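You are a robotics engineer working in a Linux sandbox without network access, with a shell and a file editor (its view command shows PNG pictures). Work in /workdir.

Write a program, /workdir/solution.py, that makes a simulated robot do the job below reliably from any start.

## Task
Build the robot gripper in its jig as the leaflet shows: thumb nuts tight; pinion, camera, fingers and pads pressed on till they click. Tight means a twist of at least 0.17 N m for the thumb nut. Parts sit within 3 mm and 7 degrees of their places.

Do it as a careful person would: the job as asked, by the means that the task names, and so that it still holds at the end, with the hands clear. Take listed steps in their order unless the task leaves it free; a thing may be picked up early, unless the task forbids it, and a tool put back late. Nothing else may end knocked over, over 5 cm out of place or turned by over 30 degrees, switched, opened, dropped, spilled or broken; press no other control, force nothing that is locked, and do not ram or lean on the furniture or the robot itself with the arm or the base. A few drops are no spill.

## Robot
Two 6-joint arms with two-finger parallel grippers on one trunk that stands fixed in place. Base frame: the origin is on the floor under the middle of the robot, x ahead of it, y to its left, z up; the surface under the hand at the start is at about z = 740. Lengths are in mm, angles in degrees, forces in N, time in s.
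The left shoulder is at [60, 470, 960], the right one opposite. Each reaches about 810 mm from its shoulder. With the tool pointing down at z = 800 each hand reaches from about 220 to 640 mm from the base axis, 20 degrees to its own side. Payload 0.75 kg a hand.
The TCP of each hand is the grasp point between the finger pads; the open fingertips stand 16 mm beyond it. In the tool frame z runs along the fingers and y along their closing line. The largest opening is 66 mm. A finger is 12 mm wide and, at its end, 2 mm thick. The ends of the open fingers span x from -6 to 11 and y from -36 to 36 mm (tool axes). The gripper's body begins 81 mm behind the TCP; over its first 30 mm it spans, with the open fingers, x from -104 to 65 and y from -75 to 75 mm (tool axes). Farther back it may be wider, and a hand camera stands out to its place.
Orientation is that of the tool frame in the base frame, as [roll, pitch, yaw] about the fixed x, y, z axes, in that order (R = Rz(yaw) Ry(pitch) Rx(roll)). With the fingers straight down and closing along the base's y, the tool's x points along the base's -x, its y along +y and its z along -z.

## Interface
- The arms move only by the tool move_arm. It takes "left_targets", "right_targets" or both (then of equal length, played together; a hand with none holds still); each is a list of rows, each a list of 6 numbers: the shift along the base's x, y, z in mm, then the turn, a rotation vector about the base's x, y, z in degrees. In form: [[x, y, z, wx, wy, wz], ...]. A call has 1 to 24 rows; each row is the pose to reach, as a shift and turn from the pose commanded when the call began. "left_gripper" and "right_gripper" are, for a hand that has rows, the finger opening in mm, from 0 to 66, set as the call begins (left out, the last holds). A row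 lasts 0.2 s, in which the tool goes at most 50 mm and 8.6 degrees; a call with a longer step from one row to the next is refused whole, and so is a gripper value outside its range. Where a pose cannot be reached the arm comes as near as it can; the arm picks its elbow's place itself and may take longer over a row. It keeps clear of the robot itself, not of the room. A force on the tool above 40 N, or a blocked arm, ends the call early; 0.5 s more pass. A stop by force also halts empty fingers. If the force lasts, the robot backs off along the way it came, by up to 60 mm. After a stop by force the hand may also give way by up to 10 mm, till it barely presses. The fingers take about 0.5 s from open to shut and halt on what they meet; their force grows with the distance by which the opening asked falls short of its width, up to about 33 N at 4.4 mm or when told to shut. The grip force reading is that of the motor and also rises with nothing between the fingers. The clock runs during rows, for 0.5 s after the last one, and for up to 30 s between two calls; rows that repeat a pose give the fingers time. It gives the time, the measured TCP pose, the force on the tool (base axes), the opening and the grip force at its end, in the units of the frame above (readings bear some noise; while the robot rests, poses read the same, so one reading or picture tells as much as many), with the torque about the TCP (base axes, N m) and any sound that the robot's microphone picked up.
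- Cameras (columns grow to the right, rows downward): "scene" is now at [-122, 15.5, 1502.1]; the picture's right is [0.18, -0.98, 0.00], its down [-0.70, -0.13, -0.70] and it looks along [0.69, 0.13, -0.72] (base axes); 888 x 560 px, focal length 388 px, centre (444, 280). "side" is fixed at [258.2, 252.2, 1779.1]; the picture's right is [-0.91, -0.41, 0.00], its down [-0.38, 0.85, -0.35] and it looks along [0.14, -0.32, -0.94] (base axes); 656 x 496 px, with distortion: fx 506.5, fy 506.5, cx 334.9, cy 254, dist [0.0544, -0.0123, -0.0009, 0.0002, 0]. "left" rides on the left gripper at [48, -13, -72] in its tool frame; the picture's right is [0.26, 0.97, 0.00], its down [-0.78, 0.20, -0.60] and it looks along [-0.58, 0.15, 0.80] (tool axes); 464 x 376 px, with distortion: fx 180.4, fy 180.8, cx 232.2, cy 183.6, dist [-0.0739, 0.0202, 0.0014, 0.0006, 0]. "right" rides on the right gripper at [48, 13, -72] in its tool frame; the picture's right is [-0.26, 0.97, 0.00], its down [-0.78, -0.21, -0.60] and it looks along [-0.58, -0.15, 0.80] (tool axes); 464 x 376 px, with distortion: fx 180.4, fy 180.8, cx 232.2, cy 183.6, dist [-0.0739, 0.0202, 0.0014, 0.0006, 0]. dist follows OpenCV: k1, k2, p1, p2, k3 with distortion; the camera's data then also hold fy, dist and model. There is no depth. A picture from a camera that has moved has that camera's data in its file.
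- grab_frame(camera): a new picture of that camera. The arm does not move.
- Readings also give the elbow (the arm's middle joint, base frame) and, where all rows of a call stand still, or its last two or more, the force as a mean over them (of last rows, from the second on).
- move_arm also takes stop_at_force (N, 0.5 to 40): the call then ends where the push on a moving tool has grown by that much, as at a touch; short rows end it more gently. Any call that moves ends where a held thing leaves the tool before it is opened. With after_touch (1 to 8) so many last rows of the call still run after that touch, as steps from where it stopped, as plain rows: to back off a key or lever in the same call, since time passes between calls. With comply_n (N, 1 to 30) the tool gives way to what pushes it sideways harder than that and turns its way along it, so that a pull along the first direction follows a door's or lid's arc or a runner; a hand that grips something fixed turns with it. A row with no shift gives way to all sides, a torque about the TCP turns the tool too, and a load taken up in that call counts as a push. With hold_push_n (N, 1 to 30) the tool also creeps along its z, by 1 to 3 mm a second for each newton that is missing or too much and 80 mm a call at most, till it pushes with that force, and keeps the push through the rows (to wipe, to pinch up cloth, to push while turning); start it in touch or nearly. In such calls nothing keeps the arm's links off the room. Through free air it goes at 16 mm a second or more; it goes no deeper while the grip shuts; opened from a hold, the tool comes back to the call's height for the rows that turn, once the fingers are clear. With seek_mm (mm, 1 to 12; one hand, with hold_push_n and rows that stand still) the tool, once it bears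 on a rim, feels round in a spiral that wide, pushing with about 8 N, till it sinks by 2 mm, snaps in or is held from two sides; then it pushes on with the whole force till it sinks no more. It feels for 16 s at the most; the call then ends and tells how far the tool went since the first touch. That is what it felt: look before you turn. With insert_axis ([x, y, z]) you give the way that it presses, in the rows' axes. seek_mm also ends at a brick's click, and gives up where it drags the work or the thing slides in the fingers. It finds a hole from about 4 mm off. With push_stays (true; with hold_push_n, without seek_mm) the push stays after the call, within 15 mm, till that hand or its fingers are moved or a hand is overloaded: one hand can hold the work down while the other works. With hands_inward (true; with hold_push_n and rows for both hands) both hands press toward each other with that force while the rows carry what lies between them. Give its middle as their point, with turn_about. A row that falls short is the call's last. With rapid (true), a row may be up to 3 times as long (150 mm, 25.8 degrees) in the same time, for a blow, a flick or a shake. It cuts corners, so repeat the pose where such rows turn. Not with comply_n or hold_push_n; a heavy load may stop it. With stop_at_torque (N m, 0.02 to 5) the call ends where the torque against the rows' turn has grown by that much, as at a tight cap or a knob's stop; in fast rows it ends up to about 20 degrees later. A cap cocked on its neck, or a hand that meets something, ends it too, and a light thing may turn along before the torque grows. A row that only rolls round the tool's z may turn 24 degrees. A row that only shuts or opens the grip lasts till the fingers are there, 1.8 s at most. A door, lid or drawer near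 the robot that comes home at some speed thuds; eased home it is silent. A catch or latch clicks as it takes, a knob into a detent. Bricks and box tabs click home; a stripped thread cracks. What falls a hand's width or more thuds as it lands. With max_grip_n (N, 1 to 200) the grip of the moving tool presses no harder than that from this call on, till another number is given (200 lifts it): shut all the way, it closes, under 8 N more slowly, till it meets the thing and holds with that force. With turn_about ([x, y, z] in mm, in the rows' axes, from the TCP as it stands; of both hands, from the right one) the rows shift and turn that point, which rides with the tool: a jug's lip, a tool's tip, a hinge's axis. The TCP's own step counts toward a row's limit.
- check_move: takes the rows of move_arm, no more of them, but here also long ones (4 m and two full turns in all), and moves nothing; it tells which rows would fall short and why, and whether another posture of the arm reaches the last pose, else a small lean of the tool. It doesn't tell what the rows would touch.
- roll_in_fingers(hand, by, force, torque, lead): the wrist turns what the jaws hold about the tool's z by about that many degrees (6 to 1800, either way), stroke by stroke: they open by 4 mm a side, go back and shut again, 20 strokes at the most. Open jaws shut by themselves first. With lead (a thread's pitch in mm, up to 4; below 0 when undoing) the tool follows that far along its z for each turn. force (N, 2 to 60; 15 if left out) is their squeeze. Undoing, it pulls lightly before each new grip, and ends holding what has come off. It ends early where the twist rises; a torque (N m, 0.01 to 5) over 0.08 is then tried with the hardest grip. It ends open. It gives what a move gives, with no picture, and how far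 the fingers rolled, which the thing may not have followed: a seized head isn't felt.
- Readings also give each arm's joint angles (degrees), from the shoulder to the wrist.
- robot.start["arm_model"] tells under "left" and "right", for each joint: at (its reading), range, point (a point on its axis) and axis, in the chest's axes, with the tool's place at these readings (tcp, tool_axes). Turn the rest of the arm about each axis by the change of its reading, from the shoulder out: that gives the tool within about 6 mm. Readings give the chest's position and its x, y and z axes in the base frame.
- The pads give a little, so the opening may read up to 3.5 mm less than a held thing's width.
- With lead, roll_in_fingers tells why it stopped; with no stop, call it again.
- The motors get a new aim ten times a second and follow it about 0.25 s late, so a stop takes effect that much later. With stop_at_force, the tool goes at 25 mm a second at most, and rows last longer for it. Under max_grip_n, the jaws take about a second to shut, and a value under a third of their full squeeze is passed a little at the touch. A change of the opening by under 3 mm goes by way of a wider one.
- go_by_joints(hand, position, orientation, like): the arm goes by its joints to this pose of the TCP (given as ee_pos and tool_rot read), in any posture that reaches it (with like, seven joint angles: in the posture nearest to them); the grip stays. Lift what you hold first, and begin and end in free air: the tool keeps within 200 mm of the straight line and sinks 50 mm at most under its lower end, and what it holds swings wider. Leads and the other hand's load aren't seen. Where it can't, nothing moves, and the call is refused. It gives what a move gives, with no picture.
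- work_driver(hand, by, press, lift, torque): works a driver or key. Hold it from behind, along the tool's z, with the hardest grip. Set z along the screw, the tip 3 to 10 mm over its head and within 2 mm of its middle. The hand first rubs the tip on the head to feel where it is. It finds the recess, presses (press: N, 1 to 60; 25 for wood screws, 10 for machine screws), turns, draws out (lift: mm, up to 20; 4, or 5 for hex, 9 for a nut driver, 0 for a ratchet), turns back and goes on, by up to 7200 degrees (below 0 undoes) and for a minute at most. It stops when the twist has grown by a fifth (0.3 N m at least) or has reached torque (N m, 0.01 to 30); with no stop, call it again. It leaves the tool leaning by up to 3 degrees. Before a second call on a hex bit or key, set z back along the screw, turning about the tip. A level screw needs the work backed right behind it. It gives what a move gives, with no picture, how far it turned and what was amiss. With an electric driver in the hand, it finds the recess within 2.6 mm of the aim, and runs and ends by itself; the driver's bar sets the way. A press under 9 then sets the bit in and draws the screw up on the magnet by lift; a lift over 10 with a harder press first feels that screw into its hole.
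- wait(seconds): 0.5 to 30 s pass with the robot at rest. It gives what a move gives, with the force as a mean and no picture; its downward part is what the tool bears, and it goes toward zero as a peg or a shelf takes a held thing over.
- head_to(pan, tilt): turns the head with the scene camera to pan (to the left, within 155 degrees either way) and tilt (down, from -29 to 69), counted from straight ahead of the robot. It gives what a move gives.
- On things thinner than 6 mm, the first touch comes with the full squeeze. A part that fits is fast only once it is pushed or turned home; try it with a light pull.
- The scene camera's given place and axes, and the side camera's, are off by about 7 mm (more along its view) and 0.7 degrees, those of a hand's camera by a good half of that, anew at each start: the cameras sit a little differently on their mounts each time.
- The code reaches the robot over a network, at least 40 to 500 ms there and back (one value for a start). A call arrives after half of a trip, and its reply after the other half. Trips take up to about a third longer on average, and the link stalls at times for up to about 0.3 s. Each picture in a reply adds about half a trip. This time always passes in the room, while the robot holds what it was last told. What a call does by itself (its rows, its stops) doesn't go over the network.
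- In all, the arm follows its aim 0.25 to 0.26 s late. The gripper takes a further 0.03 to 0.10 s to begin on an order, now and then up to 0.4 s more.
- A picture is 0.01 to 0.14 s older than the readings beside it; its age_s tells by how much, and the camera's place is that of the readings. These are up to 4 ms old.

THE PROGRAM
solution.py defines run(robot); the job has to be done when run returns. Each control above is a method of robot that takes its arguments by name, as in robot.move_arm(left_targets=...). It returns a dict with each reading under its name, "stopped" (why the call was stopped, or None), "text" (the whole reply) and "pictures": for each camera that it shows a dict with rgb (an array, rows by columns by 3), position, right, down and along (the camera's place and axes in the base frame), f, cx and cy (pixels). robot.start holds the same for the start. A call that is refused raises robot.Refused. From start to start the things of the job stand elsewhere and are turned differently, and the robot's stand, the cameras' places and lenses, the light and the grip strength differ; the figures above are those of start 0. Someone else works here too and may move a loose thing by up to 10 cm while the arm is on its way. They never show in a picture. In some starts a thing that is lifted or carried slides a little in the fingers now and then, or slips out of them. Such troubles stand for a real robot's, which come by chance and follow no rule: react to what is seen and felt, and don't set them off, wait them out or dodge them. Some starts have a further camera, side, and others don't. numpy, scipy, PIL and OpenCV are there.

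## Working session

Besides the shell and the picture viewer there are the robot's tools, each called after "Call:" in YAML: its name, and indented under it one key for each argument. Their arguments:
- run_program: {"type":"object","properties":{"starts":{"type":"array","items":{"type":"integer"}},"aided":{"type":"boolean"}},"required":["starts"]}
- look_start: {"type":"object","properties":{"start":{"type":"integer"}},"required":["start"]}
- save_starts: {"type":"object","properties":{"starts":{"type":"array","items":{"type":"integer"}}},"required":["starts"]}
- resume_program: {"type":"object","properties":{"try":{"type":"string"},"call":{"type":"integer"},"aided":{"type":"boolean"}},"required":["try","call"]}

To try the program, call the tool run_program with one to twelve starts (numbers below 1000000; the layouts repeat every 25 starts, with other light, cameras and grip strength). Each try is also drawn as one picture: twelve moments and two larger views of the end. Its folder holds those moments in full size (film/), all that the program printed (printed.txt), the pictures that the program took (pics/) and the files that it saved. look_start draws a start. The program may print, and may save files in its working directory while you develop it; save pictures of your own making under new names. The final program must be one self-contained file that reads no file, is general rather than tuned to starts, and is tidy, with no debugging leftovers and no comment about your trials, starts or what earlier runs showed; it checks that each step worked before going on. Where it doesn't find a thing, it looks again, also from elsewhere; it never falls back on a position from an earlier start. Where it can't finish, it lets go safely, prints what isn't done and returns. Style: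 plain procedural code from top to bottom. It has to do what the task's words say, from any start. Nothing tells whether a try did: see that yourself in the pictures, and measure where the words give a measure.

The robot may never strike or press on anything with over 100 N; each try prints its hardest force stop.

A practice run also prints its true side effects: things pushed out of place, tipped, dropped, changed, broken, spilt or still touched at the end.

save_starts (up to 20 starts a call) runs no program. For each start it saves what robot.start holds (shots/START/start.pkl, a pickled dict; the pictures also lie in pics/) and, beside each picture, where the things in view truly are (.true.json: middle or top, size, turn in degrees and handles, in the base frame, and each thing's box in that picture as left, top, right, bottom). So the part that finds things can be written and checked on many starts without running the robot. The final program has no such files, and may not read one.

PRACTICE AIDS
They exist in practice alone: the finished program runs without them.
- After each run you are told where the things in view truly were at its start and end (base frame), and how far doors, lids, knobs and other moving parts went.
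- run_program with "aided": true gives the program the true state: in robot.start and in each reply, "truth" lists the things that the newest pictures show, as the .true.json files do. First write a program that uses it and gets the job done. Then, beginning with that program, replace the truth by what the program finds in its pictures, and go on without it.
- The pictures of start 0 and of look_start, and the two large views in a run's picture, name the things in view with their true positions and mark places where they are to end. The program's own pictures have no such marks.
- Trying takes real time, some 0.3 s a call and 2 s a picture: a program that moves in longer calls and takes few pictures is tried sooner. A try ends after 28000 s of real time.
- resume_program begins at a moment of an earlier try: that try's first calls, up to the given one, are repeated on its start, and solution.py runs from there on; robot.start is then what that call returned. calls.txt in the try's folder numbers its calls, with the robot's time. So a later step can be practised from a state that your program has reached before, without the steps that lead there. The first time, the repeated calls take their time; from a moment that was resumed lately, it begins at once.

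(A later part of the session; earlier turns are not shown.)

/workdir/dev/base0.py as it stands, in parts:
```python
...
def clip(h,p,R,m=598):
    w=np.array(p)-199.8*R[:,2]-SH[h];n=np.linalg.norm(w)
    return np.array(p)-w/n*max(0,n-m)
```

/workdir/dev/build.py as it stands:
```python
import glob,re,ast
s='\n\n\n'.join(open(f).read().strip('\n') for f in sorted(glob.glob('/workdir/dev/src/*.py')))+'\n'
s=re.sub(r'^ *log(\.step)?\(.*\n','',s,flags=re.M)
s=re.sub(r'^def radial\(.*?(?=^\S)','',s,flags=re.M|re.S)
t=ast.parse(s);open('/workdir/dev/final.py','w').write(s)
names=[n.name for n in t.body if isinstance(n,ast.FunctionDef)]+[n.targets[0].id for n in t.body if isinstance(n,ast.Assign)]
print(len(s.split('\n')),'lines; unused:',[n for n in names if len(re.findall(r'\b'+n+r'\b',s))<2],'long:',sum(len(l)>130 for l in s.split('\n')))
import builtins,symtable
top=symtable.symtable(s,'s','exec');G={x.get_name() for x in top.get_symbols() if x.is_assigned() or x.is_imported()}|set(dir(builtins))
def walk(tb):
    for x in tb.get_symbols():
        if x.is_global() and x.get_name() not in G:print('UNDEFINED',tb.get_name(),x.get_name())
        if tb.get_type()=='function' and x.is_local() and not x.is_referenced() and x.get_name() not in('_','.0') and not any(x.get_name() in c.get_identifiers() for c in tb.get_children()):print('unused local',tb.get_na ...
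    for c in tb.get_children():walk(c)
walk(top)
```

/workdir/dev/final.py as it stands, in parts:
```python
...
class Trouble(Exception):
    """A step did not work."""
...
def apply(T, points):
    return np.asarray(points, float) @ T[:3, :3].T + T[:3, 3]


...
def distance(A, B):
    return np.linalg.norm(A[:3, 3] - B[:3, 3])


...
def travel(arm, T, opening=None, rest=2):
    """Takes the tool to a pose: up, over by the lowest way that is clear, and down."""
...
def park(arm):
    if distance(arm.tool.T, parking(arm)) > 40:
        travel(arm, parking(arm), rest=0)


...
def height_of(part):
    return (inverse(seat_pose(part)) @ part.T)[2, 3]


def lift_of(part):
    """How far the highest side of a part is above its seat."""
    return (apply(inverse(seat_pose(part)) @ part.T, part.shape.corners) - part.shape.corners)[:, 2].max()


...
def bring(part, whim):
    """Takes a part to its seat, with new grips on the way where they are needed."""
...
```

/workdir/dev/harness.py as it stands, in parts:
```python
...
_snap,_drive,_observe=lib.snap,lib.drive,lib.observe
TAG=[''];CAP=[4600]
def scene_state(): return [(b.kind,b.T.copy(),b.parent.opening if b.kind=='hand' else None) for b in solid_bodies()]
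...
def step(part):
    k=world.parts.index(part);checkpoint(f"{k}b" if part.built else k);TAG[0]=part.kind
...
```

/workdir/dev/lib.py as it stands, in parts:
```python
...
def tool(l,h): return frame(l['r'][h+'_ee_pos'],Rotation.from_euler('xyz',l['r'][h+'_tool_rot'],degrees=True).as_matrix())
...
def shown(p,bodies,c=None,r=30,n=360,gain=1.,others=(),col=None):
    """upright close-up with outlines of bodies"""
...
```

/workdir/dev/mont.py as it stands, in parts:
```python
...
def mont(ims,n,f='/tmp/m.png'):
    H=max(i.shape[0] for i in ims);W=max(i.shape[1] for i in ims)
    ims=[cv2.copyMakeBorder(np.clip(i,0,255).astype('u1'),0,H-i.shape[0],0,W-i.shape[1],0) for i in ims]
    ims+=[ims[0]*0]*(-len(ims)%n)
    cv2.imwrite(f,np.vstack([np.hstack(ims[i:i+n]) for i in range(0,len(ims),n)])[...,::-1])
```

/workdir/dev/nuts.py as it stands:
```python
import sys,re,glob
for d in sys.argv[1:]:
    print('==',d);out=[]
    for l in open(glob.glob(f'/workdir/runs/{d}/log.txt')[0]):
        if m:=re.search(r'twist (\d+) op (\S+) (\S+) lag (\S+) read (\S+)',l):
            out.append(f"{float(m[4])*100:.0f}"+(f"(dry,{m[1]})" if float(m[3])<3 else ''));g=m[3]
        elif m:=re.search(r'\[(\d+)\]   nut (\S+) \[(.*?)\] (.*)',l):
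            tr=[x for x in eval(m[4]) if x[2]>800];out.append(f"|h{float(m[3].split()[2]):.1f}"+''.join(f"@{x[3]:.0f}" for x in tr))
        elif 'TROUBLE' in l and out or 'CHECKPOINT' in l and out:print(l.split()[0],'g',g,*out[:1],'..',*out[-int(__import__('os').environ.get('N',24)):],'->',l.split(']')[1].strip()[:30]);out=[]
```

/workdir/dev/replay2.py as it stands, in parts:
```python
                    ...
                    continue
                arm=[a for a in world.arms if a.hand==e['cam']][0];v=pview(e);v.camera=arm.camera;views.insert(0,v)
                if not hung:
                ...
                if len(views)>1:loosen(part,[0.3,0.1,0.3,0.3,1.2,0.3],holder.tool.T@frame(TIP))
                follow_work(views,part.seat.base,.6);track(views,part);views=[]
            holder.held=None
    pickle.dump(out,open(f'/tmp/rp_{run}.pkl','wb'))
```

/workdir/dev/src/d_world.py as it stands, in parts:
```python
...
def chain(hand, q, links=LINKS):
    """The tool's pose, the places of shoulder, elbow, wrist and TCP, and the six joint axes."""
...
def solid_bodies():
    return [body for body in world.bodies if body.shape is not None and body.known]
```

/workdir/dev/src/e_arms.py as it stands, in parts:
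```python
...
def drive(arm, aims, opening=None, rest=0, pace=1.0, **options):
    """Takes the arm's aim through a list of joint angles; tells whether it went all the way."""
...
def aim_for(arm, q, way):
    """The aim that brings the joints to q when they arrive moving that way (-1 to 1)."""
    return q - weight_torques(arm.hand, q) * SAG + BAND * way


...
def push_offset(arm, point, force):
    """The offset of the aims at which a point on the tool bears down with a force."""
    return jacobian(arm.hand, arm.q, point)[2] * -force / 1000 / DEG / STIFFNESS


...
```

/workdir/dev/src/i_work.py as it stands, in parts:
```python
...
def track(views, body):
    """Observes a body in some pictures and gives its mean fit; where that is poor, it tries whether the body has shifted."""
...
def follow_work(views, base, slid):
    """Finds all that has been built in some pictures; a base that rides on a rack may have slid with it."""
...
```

```bash
cd /workdir; dev/lg 031_start35 3170 3194 | cut -c1-120; dev/lg 031_start35 3199 3201 obs | grep finger | cut -c1-40 | head -2;  dev/lg 031_start31 2770 2814 | cut -c1-130; dev/lg 031_start8 3900 4100 | grep "hop\|land\|SLID" | cut -c1-100;  dev/lg 031_start8 4000 4040 obs | grep "obs.*finger" | cut -d' ' -f3 | sort -u | tr '\n' ' '
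```

```text
[3171] land [ 0.2 -0.3 -4.91 -0.41 0.08 -0.1 ]
[3172] down [ 1.7 0.23 4.48 -0.48 -0.34 -0.32]
[3172] before 0.5 [ 1.7 0.23 4.48 -0.48 -0.34 -0.32] 0.0 [7.5, -8, 8.1]
[3174] before 2 [ 3.3 0.58 4.57 -0.59 -0.8 -0.58] 0.0 [7.3, -8.1, 9.1]
[3176] before 4 [ 4.8 0.71 4.57 -0.61 -1.37 -1.03] 0.0 [6, -7.5, 12.8]
[3177] before 6.5 [ 4.9 0.42 4.39 -0.43 -1.52 -1.37] 0.0 [-5.7, 5.8, 11.4]
[3179] before 9 [ 5.1 0.24 4.11 -0.17 -1.67 -1.53] 0.0 [5.5, -6.9, 19.8]
[3181] before 12 [ 4.9 -0.02 3.85 0.33 -1.91 -1.94] 0.0 [-7.2, 8, 23.0]
[3184] held 3.4 1.0 4.3 [ 3.9 -0.85 3.65 1.12 -2.3 -2.56]
[3189] down [-0.7 0.12 3.79 0.14 0.31 -0.24]
[3189] before 0.5 [-0.7 0.12 3.79 0.14 0.31 -0.24] 0.0 [-10.2, 9.1, 5.2]
[3190] before 2 [ 0.7 0.01 3.39 0.03 -0.26 -0.58] 0.0 [9.3, -9.7, 10.1]
[3192] before 4 [ 1.2 -0.66 3.38 0.02 -0.7 -0.91] 0.0 [5.8, -6.6, 12.6]
[3194] before 6.5 [ 1.4 -1.17 3.19 0.18 -0.89 -1.33] 0.0 [5.5, -7, 14.5]
[3200] obs 459 l blue finger 0.3 [-0. 0.
[3200] obs 458 r blue finger 0.5 [-0.42 
[2786] SLID blue rack 1.0 0.41 0.78
[2790] SLID blue finger 1.0 0.68 0.79
[2795] SLID blue finger 1.0 0.59 0.71
[2799] over 3 [-0.7 0.74 3.91 0.36 0.16 -0.36] 11.5
[2801] land [ 2.3 0.7 1.88 0.11 -0.59 -0.62]
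[2804] SLID blue rack 2.5 0.6 0.81
[2807] SLID blue finger 2.5 0.67 0.79
[2813] over 1 [-2.1 1.48 2.6 -1.05 -0.41 -0.56] 11.5
[2813] TROUBLE the blue finger did not find its place
[3904] SLID blue finger 1.0 0.73 0.84
[3915] land [ 0.4 -0.53 0.4 0.09 0. 0.11]
[3917] land [ 2.6 -0.34 0.11 0.29 -0.62 0.36]
[3923] SLID blue finger 1.0 0.43 0.94
[3928] SLID blue finger 1.0 0.66 0.84
[3941] land [-0.3 -0.96 0.33 0.14 -0.48 0.22]
[3943] land [ 1.9 -0.49 0.05 0.46 -1.14 0.39]
[3949] SLID blue finger 1.0 0.38 0.96
[3954] SLID blue finger 1.0 0.69 0.85
[3977] land [ 1.7 0.65 1.5 0.16 -0.42 0.37]
[3979] SLID blue finger 1.0 0.71 0.86
[3983] SLID blue finger 1.0 0.43 0.92
[4000] land [-0.4 -0.02 0.69 -0.06 -0.78 0.38]
[4002] land [ 2.3 -0.7 0.37 0.2 -1.63 0.55]
[4008] SLID blue finger 1.0 0.74 0.92
[4013] SLID blue finger 1.0 0.7 0.87
[4024] land [ 1.1 0.2 0.2 0.19 -0.42 0.47]
[4030] SLID blue finger 1.0 0.42 0.96
[4052] land [ 3.2 -0.09 0.47 0.19 -0.63 0.78]
[4057] SLID blue finger 1.0 0.71 0.92
[4062] SLID blue finger 1.0 0.72 0.84
[4068] land [-0.4 -1.26 0.18 0.65 -0.2 0.21]
[4070] land [ 0.5 -1.04 0.24 0.72 -0.54 0.27]
[4076] SLID blue finger 1.0 0.42 0.89
[4081] SLID blue finger 1.0 0.75 0.86
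[4094] land [ 0.0 0.6 0.03 0.09 -0.52 0.36]
[4097] land [ 2.8 0.41 0.32 0.5 -1.11 0.49]
588 589 590 591 592 593 594 595 596 597 598 599 
```

```bash
cd /workdir; python - <<'E'
s=open('dev/replay2.py').read()
s=s.replace("follow_work(views,part.seat.base,.6);track(views,part);views=[]","""follow_work(views,part.seat.base,.6);f=track(views,part)
                if os.environ.get('V'):print(e['n'],round(f,2),end='; ')
                for v in views:
                    if str(v.p['n']) in os.environ.get('V','').split():
                        q=dict(v.p,T=v.camera.T);B=[b for b in solid_bodies() if b.kind!=v.p['cam']+' palm'];c=apply(part.T,(0,0,8));rad=float(os.environ.get('RAD',45))
                        near=[x for x in B if np.linalg.norm(apply(x.T,x.shape.middle)-c)<x.shape.radius+rad]
                        IMS.append(cv2.putText(np.ascontiguousarray(shown(q,near,c,rad,330,1.5,B)),f"{v.p['n']} {v.p['cam'][0]}",(3,12),0,.45,(255,0,0)))
                views=[]""")
s=s.replace("v.camera=arm.camera;","v.camera=arm.camera;v.p=e;").replace("KS=list","IMS=[]\nif os.environ.get('V'):lib.log=lambda *a:print('<',*a[1:],'>',end='')\nKS=list")
s=s.replace("    pickle.dump(out,","    print()\n    if not os.environ.get('V'):pickle.dump(out,")+"if IMS:mont(IMS,4)\n"
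open('dev/replay2.py','w').write(s)
E
KS=15 V=x python dev/replay2.py 031_start8 031_start31; KS=15 V="447 448 452 453 454 455 456 457" python dev/replay2.py 031_start35
```

```text
557 0.91; 558 0.91; 560 0.85; 562 0.89; 564 0.85; 565 0.94; 567 0.85; 569 0.89; 571 0.86; 572 0.96; 574 0.85; 576 0.84; 578 0.88; 580 0.88; 582 0.81; 583 0.9; 585 0.83; 587 0.81; 589 0.83; 590 0.97; 592 0.85; 594 0.85; 596 0.87; 597 0.97; 599 0.81; 601 0.83; 603 0.81; 605 0.83; 606 0.91; 608 0.81; 610 0.87; 611 0.96; 613 0.86; 615 0.88; < blue rack 1.0 0.47 0.77 >625 0.82; 626 0.86; 628 0.8; 630 0.8; 634 0.61; 
341 0.85; 342 0.91; 344 0.83; 349 0.51; 365 0.45; < blue finger 1.0 0.33 0.81 >366 0.81; 368 0.7; 372 0.39; 
450 0.61; < blue finger 1.0 0.5 0.78 >451 0.78; 453 0.85; 455 0.81; 461 0.56; 471 0.57; < blue rack 1.0 0.53 0.75 >472 0.67; 474 0.65; 476 0.5; < blue rack 1.0 0.25 0.7 >486 0.79; 487 0.89; 489 0.88; 491 0.86; < blue finger 2.5 0.5 0.61 >495 0.61; 
```

View /tmp/m.png

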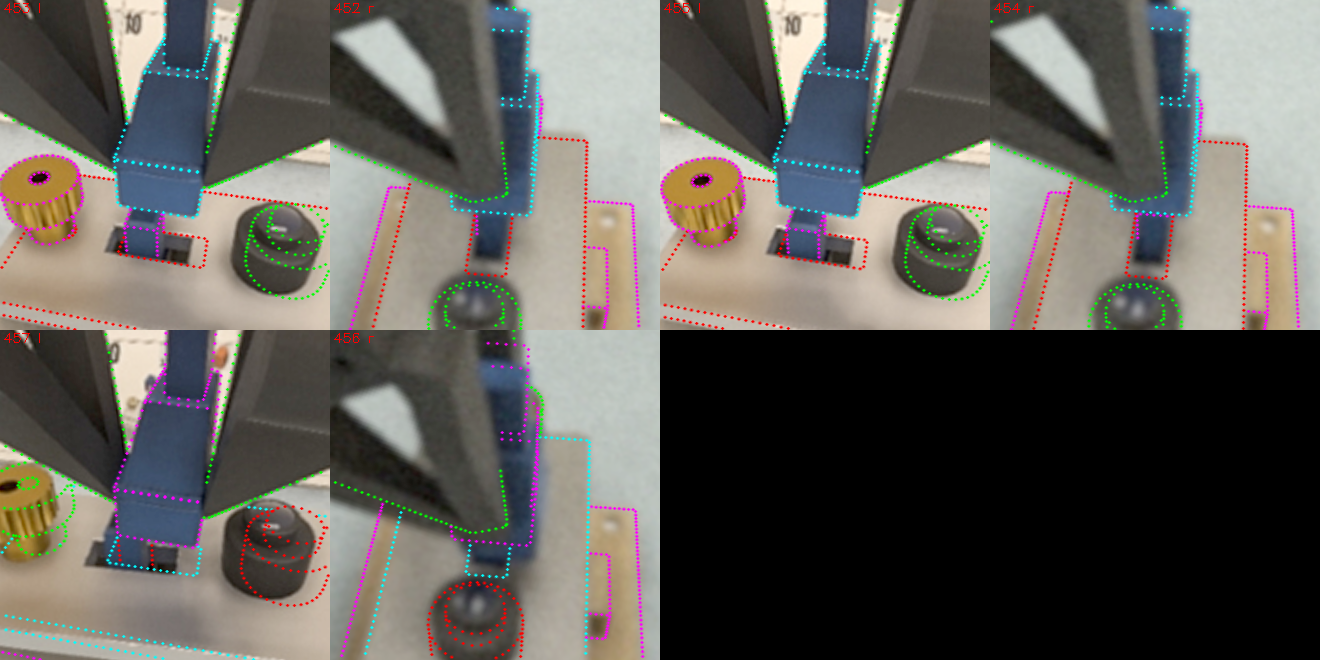

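```bash
cd /workdir; python - <<'E'
import re,glob,collections
C=collections.defaultdict(collections.Counter)
for f in glob.glob('runs/031*/log.txt'):
    for seg in open(f).read().split('CHECKPOINT')[1:]:
        for m in re.findall(r'before 0.5 \[.*?\] ([\d.]+)',seg):C[seg.split()[0]][m]+=1
print({k:dict(v) for k,v in C.items() if set(v)!={'0.0'}})
E
dev/e <<'E'
fn('''
def relax(arm):
    """Takes a hard push out of the aims. A light one stays, so that the hand does not spring back."""
    still = aim_for(arm, arm.q, 0)
    aim = arm.aim.clip(still - BAND, still + BAND)
    if distance(chain(arm.hand, aim)[0], chain(arm.hand, arm.aim)[0]) > 5:
        drive(arm, [aim + push_offset(arm, arm.tool.T[:3, 3], 0.5)], rest=1, pace=0.6)
''')
rep('''    felt = height_of(part)
    relax(arm)
    sprung = height_of(part) - felt
''','''    relax(arm)
''')
rep("round(felt - short, 1), round(sprung, 1), ","")
rep("lift_of(part) - max(sprung - 0.7, 0) < short + 3","lift_of(part) < np.clip(part.seat.mouth - 3, 3, short + 3)")
rep('''    """No hand can get at a part."""
''','''    """No hand can get at a part."""


class Blocked(Trouble):
    """An arm cannot go the way that it was to go."""
''')
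rep('raise Trouble(f"the {arm.hand} arm was stopped on its way")','raise Blocked(f"the {arm.hand} arm was stopped on its way")')
rep('raise Trouble(f"the {arm.hand} arm has no clear way")','raise Blocked(f"the {arm.hand} arm has no clear way")')
rep('''def strain(''','''def go_to_look(arm, T):
    """Takes an empty hand to a pose, by way of its parking place if need be."""
    try:
        travel(arm, T, 66)
    except Blocked:
        log('  DETOUR')
        park(arm)
        travel(arm, T, 66)


def strain(''')
rep('''                travel(arm, T, 66)
''','''                go_to_look(arm, T)
''',3)
rep("travel(watcher, T, 66)","go_to_look(watcher, T)")
rep('''    beyond = [(q[..., 1] - 57) / 6, (50 - q[..., 2]) / 14, (30 - q[..., 4]) / 12, (q[..., 4] - 105) / 12,
              (abs(q[..., 3]) - 145) / 20, (abs(q[..., 5]) - 145) / 20, np.arccos(np.clip(-poses[..., 2, 2], -1, 1)) / DEG / 40]
''','''    _, shoulder, elbow, forearm, wrist, roll = np.moveaxis(q, -1, 0)
    beyond = [(shoulder - 57) / 6, (50 - elbow) / 14, (40 - elbow) / 2.5, (abs(forearm) - 145) / 20, (30 - wrist) / 12,
              (wrist - 105) / 12, (abs(roll) - 145) / 20, np.arccos(np.clip(-poses[..., 2, 2], -1, 1)) / DEG / 40]
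''')
rep("mishaps > 6 or","mishaps > 10 or")
rep("bring(part, 0.8 * mishaps)","bring(part, 0.8 * min(mishaps, 5))")
rep("shy = [-0.5 *","shy = [-0.6 *")
E
python dev/nuts.py 2>&1 | head -3; for s in 8 14 11 31; do echo $s $(grep -h "twist\|  nut " runs/031_start$s/log.txt | sed -E 's/.*lag //; s/.*nut [0-9.]+ \[ *[-0-9.]+ +[-0-9.]+ +([-0-9]+\.[0-9]?).*/h\1/; s/, /,/g' | tail -24 | tr '\n' ' '); done
```

```text
{'0': {'7.5': 1, '4.5': 2, '6.0': 4, '12.0': 3}, '1': {'4.5': 2, '6.0': 5, '1.5': 1, '0.0': 1, '7.5': 1}, '2': {'6.0': 4, '7.5': 3, '4.5': 2, '1.5': 1}, '7': {'0.0': 11, '6.0': 1}, '9': {'6.0': 8, '4.5': 1, '3.0': 1}, '10': {'3.0': 1, '6.0': 7, '4.5': 1}, '13': {'6.2': 9}, '14': {'6.2': 9}}
8 h6.1 [7] [-1] h5.5 [2] [-3] h4.6 [0] [-2] h3.7 [-1] [-3] h2.9 [1,5,3,-5] [-1,5,1,3] h2.2 [0,7,-2,-3] [-4,5,-3,7] h1.4 [22,22,17,9] [17,23,21,5] h1.5 [12,20,18,4] h-1.8
14 h3.4 [-7] [-7] h3.1 [-6,-8,-2,-7] [-10,-7,-8,-4] h2.6 [-8,-3,3,4] [-7,-9,-7,-3] h2.1 [-5,-8,-7,-8] [-9,-5,-5,-12] h1.6 [-7,0,-3,-4] [-9,0,1,-6] h1.2 [-10,-6,-1,7] [-4,-2,-5,-2] h0.9 [-1,0,23,20] [8,-2,13,18] h0.7 [8,6,16,15] h0.3
11 h6.0 [0] [-1] h5.4 [8] [-1] h4.5 [-1] [2] h3.8 [8] [2] h2.9 [7,1,-2,0] [3,-4,2,3] h2.2 [3,7,8,9] [6,0,7,6] h1.5 [24,18,8,14] [25,20,7,7] h1.4 [22,17,8,9] h-0.2
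31 h3.5 [-1] [-1] h3.2 [-5] [-3] h2.6 [-3,-2,-3,0] [-8,2,-1,6] h2.2 [-4,-4,2,-4] [-11,-7,-2,-4] h1.7 [-4,-4,3,-1] [-6,2,-3,2] h1.3 [-2,0,3,-1] [-5,-3,-5,2] h1.0 [1,6,22,29] [11,2,19,37] h0.7 [25,18,23,4] h0.8
```

```bash
cd /workdir; dev/e <<'E'
rep("np.clip(part.seat.mouth - 3, 3, short + 3)","np.clip(part.seat.mouth - 2.5, 3, short + 3)")
rep("if step[2] > -1.2 or np.linalg.norm(step[:2]) > 3:","if step[2] > -0.4 or np.linalg.norm(step[:2]) > 3:")
E
sed -i 's/CAP=\[4600\]/CAP=[4700]/' dev/harness.py; time LIM=7 dev/all a,e,i,o,u; python dev/build.py >/dev/null; cp -r dev/src dev/src_032; (while true; do free -m | awk '/Mem/{print $3}' >> /tmp/mem.txt; sleep 60; done) > /dev/null 2>&1 &
```

```text
20 36 palm camera[652, -38] FAIL moved orange finger FAIL r15z18 h50l48(5,inf)>h0l48(1,0) l24z6 h-100l28(0,0)>h-40l28(0,0)
real	3m48.468s
user	7m4.591s
sys	0m0.229s
```

Call:
run_program:
  starts: [2,50,29,32,34,38,40,41,42,43,44,47]
  aided: true

```text
start 2: the program ran to its end; ended at 3880 s after 2267 calls; force stops 0; side effects: none; picture: runs/032_start2/film.png
truly, at the start (base frame, mm): servo motor middle [414.0, 158.0, 767.0], turned -106.0 degrees; motor controller middle [397.0, 218.0, 760.0], turned -85.0 degrees; battery pack middle [346.0, 275.0, 760.0], turned -74.0 degrees; guide deck middle [522.0, 162.0, 751.0], turned -87.0 degrees; slotted cover middle [660.0, 248.0, 748.0], turned -108.0 degrees; orange rack bar middle [316.0, -204.0, 757.0], turned -62.0 degrees; steel roller middle [417.0, -122.0, 745.0], turned -59.0 degrees; cover spacer middle [634.0, -319.0, 746.0], turned -77.0 degrees; blue rack bar middle [453.0, -366.0, 757.0], turned -111.0 degrees; steel roller middle [453.0, -212.0, 745.0], turned -79.0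 degrees; cover spacer middle [510.0, -418.0, 746.0], turned -115.0 degrees; brass pinion middle [562.0, 316.0, 745.0], turned -110.0 degrees; thumb nut middle [667.0, -127.0, 751.0], turned -58.0 degrees; thumb nut middle [557.0, -254.0, 751.0], turned -67.0 degrees; palm camera middle [619.0, -220.0, 749.0], turned -106.0 degrees; orange finger middle [579.0, -385.0, 770.0], turned -92.0 degrees
truly, at the end (base frame, mm): servo motor middle [555.0, -55.0, 779.0], turned -90.0 degrees; motor controller middle [556.0, -99.0, 772.0], turned -90.0 degrees; battery pack middle [555.0, -16.0, 772.0], turned 90.0 degrees; guide deck middle [555.0, -65.0, 795.0], turned -90.0 degrees; slotted cover middle [556.0, -66.0, 816.0], turned -90.0 degrees; orange rack bar middle [559.0, -74.0, 813.0], turned -89.0 degrees; steel roller middle [579.0, -65.0, 801.0], turned -160.0 degrees; cover spacer middle [555.0, -138.0, 802.0], turned -57.0 degrees; blue rack bar middle [550.0, -53.0, 813.0], turned 91.0 degrees; steel roller middle [532.0, -65.0, 801.0], turned 21.0 degrees; cover spacer middle [555.0, 6.0, 802.0], turned -130.0 degrees; brass pinion middle [555.0, -65.0, 802.0], turned -161.0 degrees; thumb nut middle [555.0, -138.0, 827.0], turned -58.0 degrees; thumb nut middle [555.0, 6.0, 827.0], turned -93.0 degrees; palm camera middle [556.0, -66.0, 826.0], turned -75.0 degrees; orange finger middle [555.0, -102.0, 847.0], turned -89.0 degrees
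The gripper is built.

start 50: the program ran to its end; ended at 3393 s after 1709 calls; force stops 0; side effects: none; picture: runs/032_start50/film.png
truly, at the start (base frame, mm): servo motor middle [377.0, 68.0, 767.0], turned -83.0 degrees; motor controller middle [520.0, 135.0, 760.0], turned -89.0 degrees; battery pack middle [360.0, 146.0, 760.0], turned -128.0 degrees; guide deck middle [544.0, 254.0, 751.0], turned -102.0 degrees; slotted cover middle [648.0, 208.0, 748.0], turned -83.0 degrees; orange rack bar middle [442.0, -244.0, 757.0], turned -125.0 degrees; steel roller middle [619.0, -246.0, 745.0], turned -91.0 degrees; cover spacer middle [559.0, -368.0, 746.0], turned -110.0 degrees; blue rack bar middle [362.0, -370.0, 757.0], turned -91.0 degrees; steel roller middle [448.0, -162.0, 745.0], turned -55.0 degrees; cover spacer middle [532.0, -406.0, 746.0], turned -93.0 degrees; brass pinion middle [473.0, 346.0, 745.0], turned -97.0 degrees; thumb nut middle [687.0, -183.0, 751.0], turned -85.0 degrees; thumb nut middle [556.0, -302.0, 751.0], turned -81.0 degrees; palm camera middle [685.0, -251.0, 749.0], turned -121.0 degrees; orange finger middle [577.0, -246.0, 770.0], turned -80.0 degrees
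truly, at the end (base frame, mm): servo motor middle [556.0, -56.0, 779.0], turned -90.0 degrees; motor controller middle [556.0, -99.0, 772.0], turned 90.0 degrees; battery pack middle [556.0, -15.0, 772.0], turned 90.0 degrees; guide deck middle [556.0, -66.0, 795.0], turned -90.0 degrees; slotted cover middle [556.0, -66.0, 816.0], turned 90.0 degrees; orange rack bar middle [561.0, -76.0, 813.0], turned -90.0 degrees; steel roller middle [533.0, -66.0, 801.0], turned -65.0 degrees; cover spacer middle [555.0, 6.0, 802.0], turned -138.0 degrees; blue rack bar middle [551.0, -54.0, 813.0], turned 91.0 degrees; steel roller middle [580.0, -66.0, 801.0], turned -54.0 degrees; cover spacer middle [556.0, -138.0, 802.0], turned -75.0 degrees; brass pinion middle [556.0, -66.0, 802.0], turned -168.0 degrees; thumb nut middle [556.0, -137.0, 827.0], turned -69.0 degrees; thumb nut middle [556.0, 7.0, 827.0], turned -100.0 degrees; palm camera middle [556.0, -66.0, 826.0], turned -71.0 degrees; orange finger middle [556.0, -104.0, 847.0], turned -90.0 degrees
The gripper is built.

start 29: the program ran to its end; ended at 15 s after 16 calls; force stops 0; side effects: none; picture: runs/032_start29/film.png
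truly, at the start (base frame, mm): servo motor middle [457.0, 126.0, 767.0], turned -106.0 degrees; motor controller middle [397.0, 169.0, 760.0], turned -116.0 degrees; battery pack middle [368.0, 274.0, 760.0], turned -82.0 degrees; guide deck middle [524.0, 155.0, 751.0], turned -90.0 degrees; slotted cover middle [669.0, 223.0, 748.0], turned -129.0 degrees; orange rack bar middle [433.0, -240.0, 757.0], turned -94.0 degrees; steel roller middle [559.0, -258.0, 745.0], turned -103.0 degrees; cover spacer middle [639.0, -367.0, 746.0], turned -85.0 degrees; blue rack bar middle [369.0, -382.0, 757.0], turned -105.0 degrees; steel roller middle [381.0, -216.0, 745.0], turned -89.0 degrees; cover spacer middle [422.0, -405.0, 746.0], turned -58.0 degrees; brass pinion middle [510.0, 281.0, 745.0], turned -123.0 degrees; thumb nut middle [658.0, -177.0, 751.0], turned -106.0 degrees; thumb nut middle [604.0, -290.0, 751.0], turned -125.0 degrees; palm camera middle [653.0, -223.0, 749.0], turned -95.0 degrees; orange finger middle [598.0, -352.0, 770.0], turned -127.0 degrees
truly, at the end (base frame, mm): servo motor middle [457.0, 126.0, 767.0], turned -106.0 degrees; motor controller middle [397.0, 169.0, 760.0], turned -116.0 degrees; battery pack middle [368.0, 274.0, 760.0], turned -82.0 degrees; guide deck middle [524.0, 155.0, 751.0], turned -90.0 degrees; slotted cover middle [669.0, 223.0, 748.0], turned -129.0 degrees; orange rack bar middle [433.0, -240.0, 757.0], turned -94.0 degrees; steel roller middle [559.0, -258.0, 745.0], turned -103.0 degrees; cover spacer middle [639.0, -367.0, 746.0], turned -85.0 degrees; blue rack bar middle [369.0, -382.0, 757.0], turned -105.0 degrees; steel roller middle [381.0, -216.0, 745.0], turned -89.0 degrees; cover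 spacer middle [422.0, -405.0, 746.0], turned -58.0 degrees; brass pinion middle [510.0, 281.0, 745.0], turned -123.0 degrees; thumb nut middle [658.0, -177.0, 751.0], turned -106.0 degrees; thumb nut middle [604.0, -290.0, 751.0], turned -125.0 degrees; palm camera middle [653.0, -223.0, 749.0], turned -95.0 degrees; orange finger middle [598.0, -352.0, 770.0], turned -127.0 degrees
Stopped: the jig is nowhere to be seen. Not done: battery, controller, servo, deck, pinion, blue rack, orange rack, spacer, spacer, roller, roller, cover, palm camera, thumb nut, thumb nut, blue finger, orange finger, blue pad, orange pad

start 32: the program ran to its end; ended at 3255 s after 1686 calls; force stops 0; side effects: none; picture: runs/032_start32/film.png
truly, at the start (base frame, mm): servo motor middle [398.0, 206.0, 767.0], turned -92.0 degrees; motor controller middle [449.0, 206.0, 760.0], turned -81.0 degrees; battery pack middle [328.0, 325.0, 760.0], turned -103.0 degrees; guide deck middle [522.0, 271.0, 751.0], turned -86.0 degrees; slotted cover middle [633.0, 348.0, 748.0], turned -87.0 degrees; orange rack bar middle [384.0, -180.0, 757.0], turned -67.0 degrees; steel roller middle [405.0, -20.0, 745.0], turned -58.0 degrees; cover spacer middle [383.0, -261.0, 746.0], turned -50.0 degrees; blue rack bar middle [435.0, -323.0, 757.0], turned -95.0 degrees; steel roller middle [431.0, -129.0, 745.0], turned -83.0 degrees; cover spacer middle [605.0, -357.0, 746.0], turned -67.0 degrees; brass pinion middle [388.0, 379.0, 745.0], turned -94.0 degrees; thumb nut middle [611.0, -107.0, 751.0], turned -73.0 degrees; thumb nut middle [559.0, -194.0, 751.0], turned -86.0 degrees; palm camera middle [622.0, -155.0, 749.0], turned -99.0 degrees; orange finger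 middle [480.0, -209.0, 770.0], turned -82.0 degrees
truly, at the end (base frame, mm): servo motor middle [555.0, 45.0, 779.0], turned -90.0 degrees; motor controller middle [556.0, 1.0, 772.0], turned -90.0 degrees; battery pack middle [555.0, 85.0, 772.0], turned 91.0 degrees; guide deck middle [554.0, 35.0, 795.0], turned -90.0 degrees; slotted cover middle [555.0, 34.0, 816.0], turned -90.0 degrees; orange rack bar middle [559.0, 25.0, 813.0], turned -89.0 degrees; steel roller middle [531.0, 35.0, 801.0], turned -72.0 degrees; cover spacer middle [554.0, 106.0, 802.0], turned 71.0 degrees; blue rack bar middle [550.0, 44.0, 813.0], turned 89.0 degrees; steel roller middle [578.0, 35.0, 801.0], turned -22.0 degrees; cover spacer middle [555.0, -37.0, 802.0], turned -69.0 degrees; brass pinion middle [555.0, 35.0, 802.0], turned -176.0 degrees; thumb nut middle [555.0, -37.0, 827.0], turned -69.0 degrees; thumb nut middle [554.0, 107.0, 827.0], turned -46.0 degrees; palm camera middle [555.0, 34.0, 826.0], turned -49.0 degrees; orange finger middle [555.0, -3.0, 847.0], turned -88.0 degrees
The gripper is built.

start 34: the program ran to its end; ended at 3470 s after 1905 calls; force stops 0; side effects: none; picture: runs/032_start34/film.png
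truly, at the start (base frame, mm): servo motor middle [397.0, 20.0, 767.0], turned -56.0 degrees; motor controller middle [311.0, 168.0, 760.0], turned -127.0 degrees; battery pack middle [401.0, 260.0, 760.0], turned -127.0 degrees; guide deck middle [550.0, 204.0, 751.0], turned -89.0 degrees; slotted cover middle [645.0, 237.0, 748.0], turned -97.0 degrees; orange rack bar middle [341.0, -203.0, 757.0], turned -96.0 degrees; steel roller middle [449.0, -251.0, 745.0], turned -65.0 degrees; cover spacer middle [575.0, -383.0, 746.0], turned -102.0 degrees; blue rack bar middle [464.0, -324.0, 757.0], turned -89.0 degrees; steel roller middle [511.0, -302.0, 745.0], turned -106.0 degrees; cover spacer middle [512.0, -339.0, 746.0], turned -103.0 degrees; brass pinion middle [439.0, 216.0, 745.0], turned -97.0 degrees; thumb nut middle [662.0, -187.0, 751.0], turned -62.0 degrees; thumb nut middle [616.0, -283.0, 751.0], turned -122.0 degrees; palm camera middle [611.0, -211.0, 749.0], turned -71.0 degrees; orange finger middle [565.0, -345.0, 770.0], turned -78.0 degrees
truly, at the end (base frame, mm): servo motor middle [555.0, -55.0, 779.0], turned -90.0 degrees; motor controller middle [554.0, -99.0, 772.0], turned -90.0 degrees; battery pack middle [555.0, -15.0, 772.0], turned -90.0 degrees; guide deck middle [556.0, -65.0, 795.0], turned -90.0 degrees; slotted cover middle [555.0, -65.0, 816.0], turned -90.0 degrees; orange rack bar middle [561.0, -74.0, 813.0], turned -90.0 degrees; steel roller middle [533.0, -65.0, 801.0], turned -27.0 degrees; cover spacer middle [555.0, -137.0, 802.0], turned 138.0 degrees; blue rack bar middle [551.0, -55.0, 813.0], turned 89.0 degrees; steel roller middle [579.0, -65.0, 801.0], turned -156.0 degrees; cover spacer middle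 [556.0, 7.0, 802.0], turned -139.0 degrees; brass pinion middle [555.0, -65.0, 802.0], turned -119.0 degrees; thumb nut middle [555.0, -137.0, 827.0], turned -96.0 degrees; thumb nut middle [556.0, 7.0, 827.0], turned -35.0 degrees; palm camera middle [555.0, -65.0, 826.0], turned -52.0 degrees; orange finger middle [556.0, -102.0, 847.0], turned -90.0 degrees
The gripper is built.

start 38: the program ran to its end; ended at 3450 s after 1972 calls; force stops 0; side effects: none; picture: runs/032_start38/film.png
truly, at the start (base frame, mm): servo motor middle [428.0, 115.0, 767.0], turned -81.0 degrees; motor controller middle [415.0, 275.0, 760.0], turned -60.0 degrees; battery pack middle [338.0, 363.0, 760.0], turned -74.0 degrees; guide deck middle [572.0, 292.0, 751.0], turned -121.0 degrees; slotted cover middle [701.0, 315.0, 748.0], turned -93.0 degrees; orange rack bar middle [423.0, -163.0, 757.0], turned -106.0 degrees; steel roller middle [431.0, -94.0, 745.0], turned -55.0 degrees; cover spacer middle [627.0, -281.0, 746.0], turned -117.0 degrees; blue rack bar middle [390.0, -289.0, 757.0], turned -104.0 degrees; steel roller middle [469.0, -69.0, 745.0], turned -84.0 degrees; cover spacer middle [453.0, -299.0, 746.0], turned -112.0 degrees; brass pinion middle [442.0, 468.0, 745.0], turned -61.0 degrees; thumb nut middle [582.0, -119.0, 751.0], turned -92.0 degrees; thumb nut middle [573.0, -185.0, 751.0], turned -75.0 degrees; palm camera middle [660.0, -119.0, 749.0], turned -96.0 degrees; orange finger middle [568.0, -274.0, 770.0], turned -84.0 degrees
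truly, at the end (base frame, mm): servo motor middle [556.0, 46.0, 779.0], turned -91.0 degrees; motor controller middle [556.0, 1.0, 772.0], turned -90.0 degrees; battery pack middle [556.0, 86.0, 772.0], turned 90.0 degrees; guide deck middle [555.0, 36.0, 795.0], turned 90.0 degrees; slotted cover middle [555.0, 35.0, 816.0], turned -90.0 degrees; orange rack bar middle [561.0, 27.0, 813.0], turned -90.0 degrees; steel roller middle [578.0, 36.0, 801.0], turned -23.0 degrees; cover spacer middle [555.0, -36.0, 802.0], turned -147.0 degrees; blue rack bar middle [550.0, 46.0, 813.0], turned 89.0 degrees; steel roller middle [532.0, 36.0, 801.0], turned -37.0 degrees; cover spacer middle [555.0, 108.0, 802.0], turned -53.0 degrees; brass pinion middle [556.0, 36.0, 802.0], turned -141.0 degrees; thumb nut middle [556.0, 108.0, 827.0], turned -121.0 degrees; thumb nut middle [556.0, -36.0, 827.0], turned -36.0 degrees; palm camera middle [555.0, 35.0, 826.0], turned -77.0 degrees; orange finger middle [556.0, -1.0, 847.0], turned -90.0 degrees
The gripper is built.

start 40: the program ran to its end; ended at 3604 s after 2213 calls; force stops 1, the hardest at 40 N; side effects: none; picture: runs/032_start40/film.png
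truly, at the start (base frame, mm): servo motor middle [340.0, 93.0, 767.0], turned -122.0 degrees; motor controller middle [404.0, 207.0, 760.0], turned -72.0 degrees; battery pack middle [337.0, 263.0, 760.0], turned -115.0 degrees; guide deck middle [537.0, 336.0, 751.0], turned -96.0 degrees; slotted cover middle [636.0, 259.0, 748.0], turned -89.0 degrees; orange rack bar middle [371.0, -132.0, 757.0], turned -58.0 degrees; steel roller middle [486.0, -164.0, 745.0], turned -101.0 degrees; cover spacer middle [615.0, -261.0, 746.0], turned -119.0 degrees; blue rack bar middle [405.0, -261.0, 757.0], turned -122.0 degrees; steel roller middle [573.0, -240.0, 745.0], turned -63.0 degrees; cover spacer middle [619.0, -210.0, 746.0], turned -124.0 degrees; brass pinion middle [370.0, 456.0, 745.0], turned -114.0 degrees; thumb nut middle [456.0, -59.0, 751.0], turned -82.0 degrees; thumb nut middle [573.0, -172.0, 751.0], turned -77.0 degrees; palm camera middle [649.0, -119.0, 749.0], turned -92.0 degrees; orange finger middle [620.0, -169.0, 770.0], turned -80.0 degrees
truly, at the end (base frame, mm): servo motor middle [556.0, 44.0, 779.0], turned 90.0 degrees; motor controller middle [556.0, 0.0, 772.0], turned 90.0 degrees; battery pack middle [556.0, 85.0, 772.0], turned 89.0 degrees; guide deck middle [608.0, 293.0, 756.0], turned -106.0 degrees; slotted cover middle [636.0, 259.0, 748.0], turned -89.0 degrees; orange rack bar middle [371.0, -132.0, 757.0], turned -58.0 degrees; steel roller middle [486.0, -164.0, 745.0], turned -101.0 degrees; cover spacer middle [615.0, -261.0, 746.0], turned -119.0 degrees; blue rack bar middle [405.0, -261.0, 757.0], turned -122.0 degrees; steel roller middle [573.0, -240.0, 745.0], turned -63.0 degrees; cover spacer middle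 [619.0, -210.0, 746.0], turned -124.0 degrees; brass pinion middle [370.0, 456.0, 745.0], turned -114.0 degrees; thumb nut middle [456.0, -59.0, 751.0], turned -82.0 degrees; thumb nut middle [573.0, -172.0, 751.0], turned -77.0 degrees; palm camera middle [649.0, -119.0, 749.0], turned -92.0 degrees; orange finger middle [620.0, -169.0, 770.0], turned -80.0 degrees
Stopped: the deck is nowhere to be seen. Not done: deck, pinion, blue rack, orange rack, spacer, spacer, roller, roller, cover, palm camera, thumb nut, thumb nut, blue finger, orange finger, blue pad, orange pad

start 41: the program ran to its end; ended at 2799 s after 1645 calls; force stops 1, the hardest at 40 N; side effects: none; picture: runs/032_start41/film.png
truly, at the start (base frame, mm): servo motor middle [399.0, 164.0, 767.0], turned -82.0 degrees; motor controller middle [454.0, 343.0, 760.0], turned -59.0 degrees; battery pack middle [384.0, 385.0, 760.0], turned -77.0 degrees; guide deck middle [536.0, 351.0, 751.0], turned -88.0 degrees; slotted cover middle [628.0, 284.0, 748.0], turned -93.0 degrees; orange rack bar middle [362.0, -38.0, 757.0], turned -115.0 degrees; steel roller middle [417.0, -22.0, 745.0], turned -115.0 degrees; cover spacer middle [388.0, -171.0, 746.0], turned -88.0 degrees; blue rack bar middle [434.0, -248.0, 757.0], turned -110.0 degrees; steel roller middle [523.0, -118.0, 745.0], turned -83.0 degrees; cover spacer middle [511.0, -225.0, 746.0], turned -109.0 degrees; brass pinion middle [478.0, 457.0, 745.0], turned -94.0 degrees; thumb nut middle [567.0, -145.0, 751.0], turned -65.0 degrees; thumb nut middle [653.0, -71.0, 751.0], turned -75.0 degrees; palm camera middle [651.0, -150.0, 749.0], turned -80.0 degrees; orange finger middle [601.0, -283.0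, 770.0], turned -117.0 degrees
truly, at the end (base frame, mm): motor controller middle [555.0, 1.0, 772.0], turned 90.0 degrees; battery pack middle [555.0, 85.0, 772.0], turned 90.0 degrees; guide deck middle [554.0, 35.0, 795.0], turned 90.0 degrees; slotted cover middle [555.0, 35.0, 816.0], turned -90.0 degrees; orange rack bar middle [559.0, 25.0, 813.0], turned -90.0 degrees; steel roller middle [578.0, 35.0, 801.0], turned -39.0 degrees; cover spacer middle [554.0, -37.0, 802.0], turned -148.0 degrees; blue rack bar middle [550.0, 45.0, 813.0], turned 90.0 degrees; steel roller middle [531.0, 35.0, 801.0], turned -37.0 degrees; cover spacer middle [555.0, 107.0, 802.0], turned -81.0 degrees; brass pinion middle [555.0, 35.0, 802.0], turned 176.0 degrees; thumb nut middle [555.0, 107.0, 827.0], turned -55.0 degrees; thumb nut middle [554.0, -37.0, 827.0], turned -77.0 degrees; palm camera middle [555.0, 35.0, 826.0], turned -43.0 degrees; orange finger middle [554.0, -3.0, 847.0], turned -90.0 degrees; blue finger middle [555.0, 73.0, 847.0], turned 91.0 degrees
The gripper is built.

start 42: the program ran to its end; ended at 3335 s after 1820 calls; force stops 0; side effects: none; picture: runs/032_start42/film.png
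truly, at the start (base frame, mm): servo motor middle [434.0, 206.0, 767.0], turned -80.0 degrees; motor controller middle [394.0, 267.0, 760.0], turned -75.0 degrees; battery pack middle [349.0, 379.0, 760.0], turned -55.0 degrees; guide deck middle [512.0, 309.0, 751.0], turned -92.0 degrees; slotted cover middle [629.0, 332.0, 748.0], turned -91.0 degrees; orange rack bar middle [361.0, -73.0, 757.0], turned -53.0 degrees; steel roller middle [601.0, -162.0, 745.0], turned -91.0 degrees; cover spacer middle [569.0, -252.0, 746.0], turned -95.0 degrees; blue rack bar middle [388.0, -270.0, 757.0], turned -96.0 degrees; steel roller middle [471.0, -185.0, 745.0], turned -75.0 degrees; cover spacer middle [502.0, -236.0, 746.0], turned -82.0 degrees; brass pinion middle [447.0, 335.0, 745.0], turned -129.0 degrees; thumb nut middle [576.0, -117.0, 751.0], turned -94.0 degrees; thumb nut middle [553.0, -208.0, 751.0], turned -107.0 degrees; palm camera middle [634.0, -126.0, 749.0], turned -85.0 degrees; orange finger middle [561.0, -288.0, 770.0], turned -91.0 degrees
truly, at the end (base frame, mm): servo motor middle [556.0, 46.0, 779.0], turned -90.0 degrees; motor controller middle [556.0, 2.0, 772.0], turned -90.0 degrees; battery pack middle [556.0, 85.0, 772.0], turned 90.0 degrees; guide deck middle [555.0, 35.0, 795.0], turned 90.0 degrees; slotted cover middle [555.0, 35.0, 816.0], turned -90.0 degrees; orange rack bar middle [561.0, 26.0, 813.0], turned -90.0 degrees; steel roller middle [532.0, 36.0, 801.0], turned -62.0 degrees; cover spacer middle [556.0, -37.0, 802.0], turned 4.0 degrees; blue rack bar middle [551.0, 45.0, 813.0], turned 90.0 degrees; steel roller middle [579.0, 36.0, 801.0], turned 13.0 degrees; cover spacer middle [555.0, 107.0, 802.0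], turned -2.0 degrees; brass pinion middle [556.0, 36.0, 802.0], turned 164.0 degrees; thumb nut middle [555.0, -37.0, 827.0], turned -52.0 degrees; thumb nut middle [555.0, 107.0, 827.0], turned -42.0 degrees; palm camera middle [555.0, 35.0, 826.0], turned -46.0 degrees; orange finger middle [556.0, -2.0, 847.0], turned -89.0 degrees
Stopped: no grip brings the blue pad to its place. Not done: blue pad, orange pad

start 43: the program ran to its end; ended at 4247 s after 2535 calls; force stops 2, the hardest at 40 N; side effects: none; picture: runs/032_start43/film.png
truly, at the start (base frame, mm): servo motor middle [368.0, 113.0, 767.0], turned -110.0 degrees; motor controller middle [446.0, 231.0, 760.0], turned -76.0 degrees; battery pack middle [375.0, 296.0, 760.0], turned -90.0 degrees; guide deck middle [533.0, 305.0, 751.0], turned -88.0 degrees; slotted cover middle [642.0, 289.0, 748.0], turned -75.0 degrees; orange rack bar middle [317.0, -96.0, 757.0], turned -94.0 degrees; steel roller middle [395.0, -12.0, 745.0], turned -92.0 degrees; cover spacer middle [497.0, -129.0, 746.0], turned -82.0 degrees; blue rack bar middle [425.0, -288.0, 757.0], turned -85.0 degrees; steel roller middle [444.0, -214.0, 745.0], turned -113.0 degrees; cover spacer middle [486.0, -244.0, 746.0], turned -103.0 degrees; brass pinion middle [334.0, 359.0, 745.0], turned -53.0 degrees; thumb nut middle [594.0, -150.0, 751.0], turned -56.0 degrees; thumb nut middle [565.0, -224.0, 751.0], turned -85.0 degrees; palm camera middle [652.0, -166.0, 749.0], turned -95.0 degrees; orange finger middle [601.0, -268.0, 770.0], turned -61.0 degrees
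truly, at the end (base frame, mm): servo motor middle [556.0, 45.0, 779.0], turned -90.0 degrees; motor controller middle [555.0, 1.0, 772.0], turned -90.0 degrees; battery pack middle [555.0, 85.0, 772.0], turned 90.0 degrees; guide deck middle [556.0, 35.0, 795.0], turned -90.0 degrees; slotted cover middle [556.0, 35.0, 816.0], turned -90.0 degrees; orange rack bar middle [561.0, 25.0, 813.0], turned -89.0 degrees; steel roller middle [579.0, 35.0, 801.0], turned -113.0 degrees; cover spacer middle [556.0, -37.0, 802.0], turned -38.0 degrees; steel roller middle [532.0, 35.0, 801.0], turned -169.0 degrees; cover spacer middle [556.0, 107.0, 802.0], turned -90.0 degrees; brass pinion middle [556.0, 35.0, 802.0], turned -179.0 degrees; thumb nut middle [556.0, -37.0, 827.0], turned -15.0 degrees; thumb nut middle [555.0, 107.0, 827.0], turned -156.0 degrees; palm camera middle [556.0, 35.0, 826.0], turned -46.0 degrees; orange finger middle [556.0, -3.0, 847.0], turned -88.0 degrees; blue finger middle [556.0, 73.0, 847.0], turned 91.0 degrees
The gripper is built.

start 44: the program ran to its end; ended at 3082 s after 1878 calls; force stops 0; side effects: none; picture: runs/032_start44/film.png
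truly, at the start (base frame, mm): servo motor middle [375.0, 205.0, 767.0], turned -108.0 degrees; motor controller middle [358.0, 294.0, 760.0], turned -118.0 degrees; battery pack middle [342.0, 373.0, 760.0], turned -127.0 degrees; guide deck middle [524.0, 287.0, 751.0], turned -91.0 degrees; slotted cover middle [623.0, 333.0, 748.0], turned -87.0 degrees; orange rack bar middle [366.0, -147.0, 757.0], turned -66.0 degrees; steel roller middle [460.0, -87.0, 745.0], turned -74.0 degrees; cover spacer middle [511.0, -155.0, 746.0], turned -96.0 degrees; blue rack bar middle [389.0, -281.0, 757.0], turned -96.0 degrees; steel roller middle [416.0, -174.0, 745.0], turned -56.0 degrees; cover spacer middle [479.0, -284.0, 746.0], turned -67.0 degrees; brass pinion middle [565.0, 505.0, 745.0], turned -87.0 degrees; thumb nut middle [599.0, -154.0, 751.0], turned -90.0 degrees; thumb nut middle [596.0, -205.0, 751.0], turned -84.0 degrees; palm camera middle [556.0, -128.0, 749.0], turned -109.0 degrees; orange finger middle [616.0, -246.0, 770.0], turned -84.0 degrees
truly, at the end (base frame, mm): servo motor middle [555.0, 45.0, 779.0], turned -90.0 degrees; motor controller middle [555.0, 2.0, 772.0], turned 90.0 degrees; battery pack middle [556.0, 86.0, 772.0], turned 90.0 degrees; guide deck middle [556.0, 35.0, 795.0], turned -90.0 degrees; slotted cover middle [555.0, 35.0, 816.0], turned -90.0 degrees; orange rack bar middle [561.0, 25.0, 813.0], turned -91.0 degrees; steel roller middle [580.0, 35.0, 801.0], turned -34.0 degrees; cover spacer middle [555.0, -37.0, 802.0], turned -58.0 degrees; blue rack bar middle [550.0, 45.0, 813.0], turned 90.0 degrees; steel roller middle [532.0, 35.0, 801.0], turned -100.0 degrees; cover spacer middle [555.0, 107.0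, 802.0], turned -18.0 degrees; brass pinion middle [555.0, 35.0, 802.0], turned -159.0 degrees; thumb nut middle [556.0, -36.0, 827.0], turned -50.0 degrees; thumb nut middle [555.0, 108.0, 827.0], turned -92.0 degrees; palm camera middle [555.0, 35.0, 826.0], turned -62.0 degrees; orange finger middle [556.0, -3.0, 847.0], turned -90.0 degrees
The gripper is built.

start 47: the program ran to its end; ended at 3104 s after 1807 calls; force stops 0; side effects: none; picture: runs/032_start47/film.png
truly, at the start (base frame, mm): servo motor middle [458.0, 175.0, 767.0], turned -75.0 degrees; motor controller middle [521.0, 203.0, 760.0], turned -91.0 degrees; battery pack middle [416.0, 351.0, 760.0], turned -96.0 degrees; guide deck middle [542.0, 323.0, 751.0], turned -109.0 degrees; slotted cover middle [659.0, 352.0, 748.0], turned -99.0 degrees; orange rack bar middle [421.0, -73.0, 757.0], turned -125.0 degrees; steel roller middle [552.0, -125.0, 745.0], turned -109.0 degrees; cover spacer middle [501.0, -208.0, 746.0], turned -101.0 degrees; blue rack bar middle [410.0, -238.0, 757.0], turned -107.0 degrees; steel roller middle [462.0, -167.0, 745.0], turned -74.0 degrees; cover spacer middle [503.0, -255.0, 746.0], turned -114.0 degrees; brass pinion middle [420.0, 486.0, 745.0], turned -95.0 degrees; thumb nut middle [602.0, -145.0, 751.0], turned -86.0 degrees; thumb nut middle [588.0, -216.0, 751.0], turned -89.0 degrees; palm camera middle [664.0, -123.0, 749.0], turned -80.0 degrees; orange finger middle [620.0, -272.0, 770.0], turned -88.0 degrees
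truly, at the end (base frame, mm): servo motor middle [556.0, 44.0, 779.0], turned -90.0 degrees; motor controller middle [555.0, 0.0, 772.0], turned -90.0 degrees; battery pack middle [556.0, 84.0, 772.0], turned 90.0 degrees; guide deck middle [556.0, 35.0, 795.0], turned 90.0 degrees; slotted cover middle [556.0, 34.0, 816.0], turned -90.0 degrees; orange rack bar middle [561.0, 25.0, 813.0], turned -89.0 degrees; steel roller middle [579.0, 35.0, 801.0], turned -105.0 degrees; cover spacer middle [556.0, -38.0, 802.0], turned -131.0 degrees; blue rack bar middle [552.0, 45.0, 813.0], turned 90.0 degrees; steel roller middle [533.0, 35.0, 801.0], turned -126.0 degrees; cover spacer middle [556.0, 107.0, 802.0], turned -30.0 degrees; brass pinion middle [556.0, 34.0, 802.0], turned -178.0 degrees; thumb nut middle [556.0, -38.0, 827.0], turned -42.0 degrees; thumb nut middle [555.0, 106.0, 827.0], turned -76.0 degrees; palm camera middle [556.0, 34.0, 826.0], turned -57.0 degrees; orange finger middle [556.0, -3.0, 847.0], turned -89.0 degrees
The gripper is built.
```

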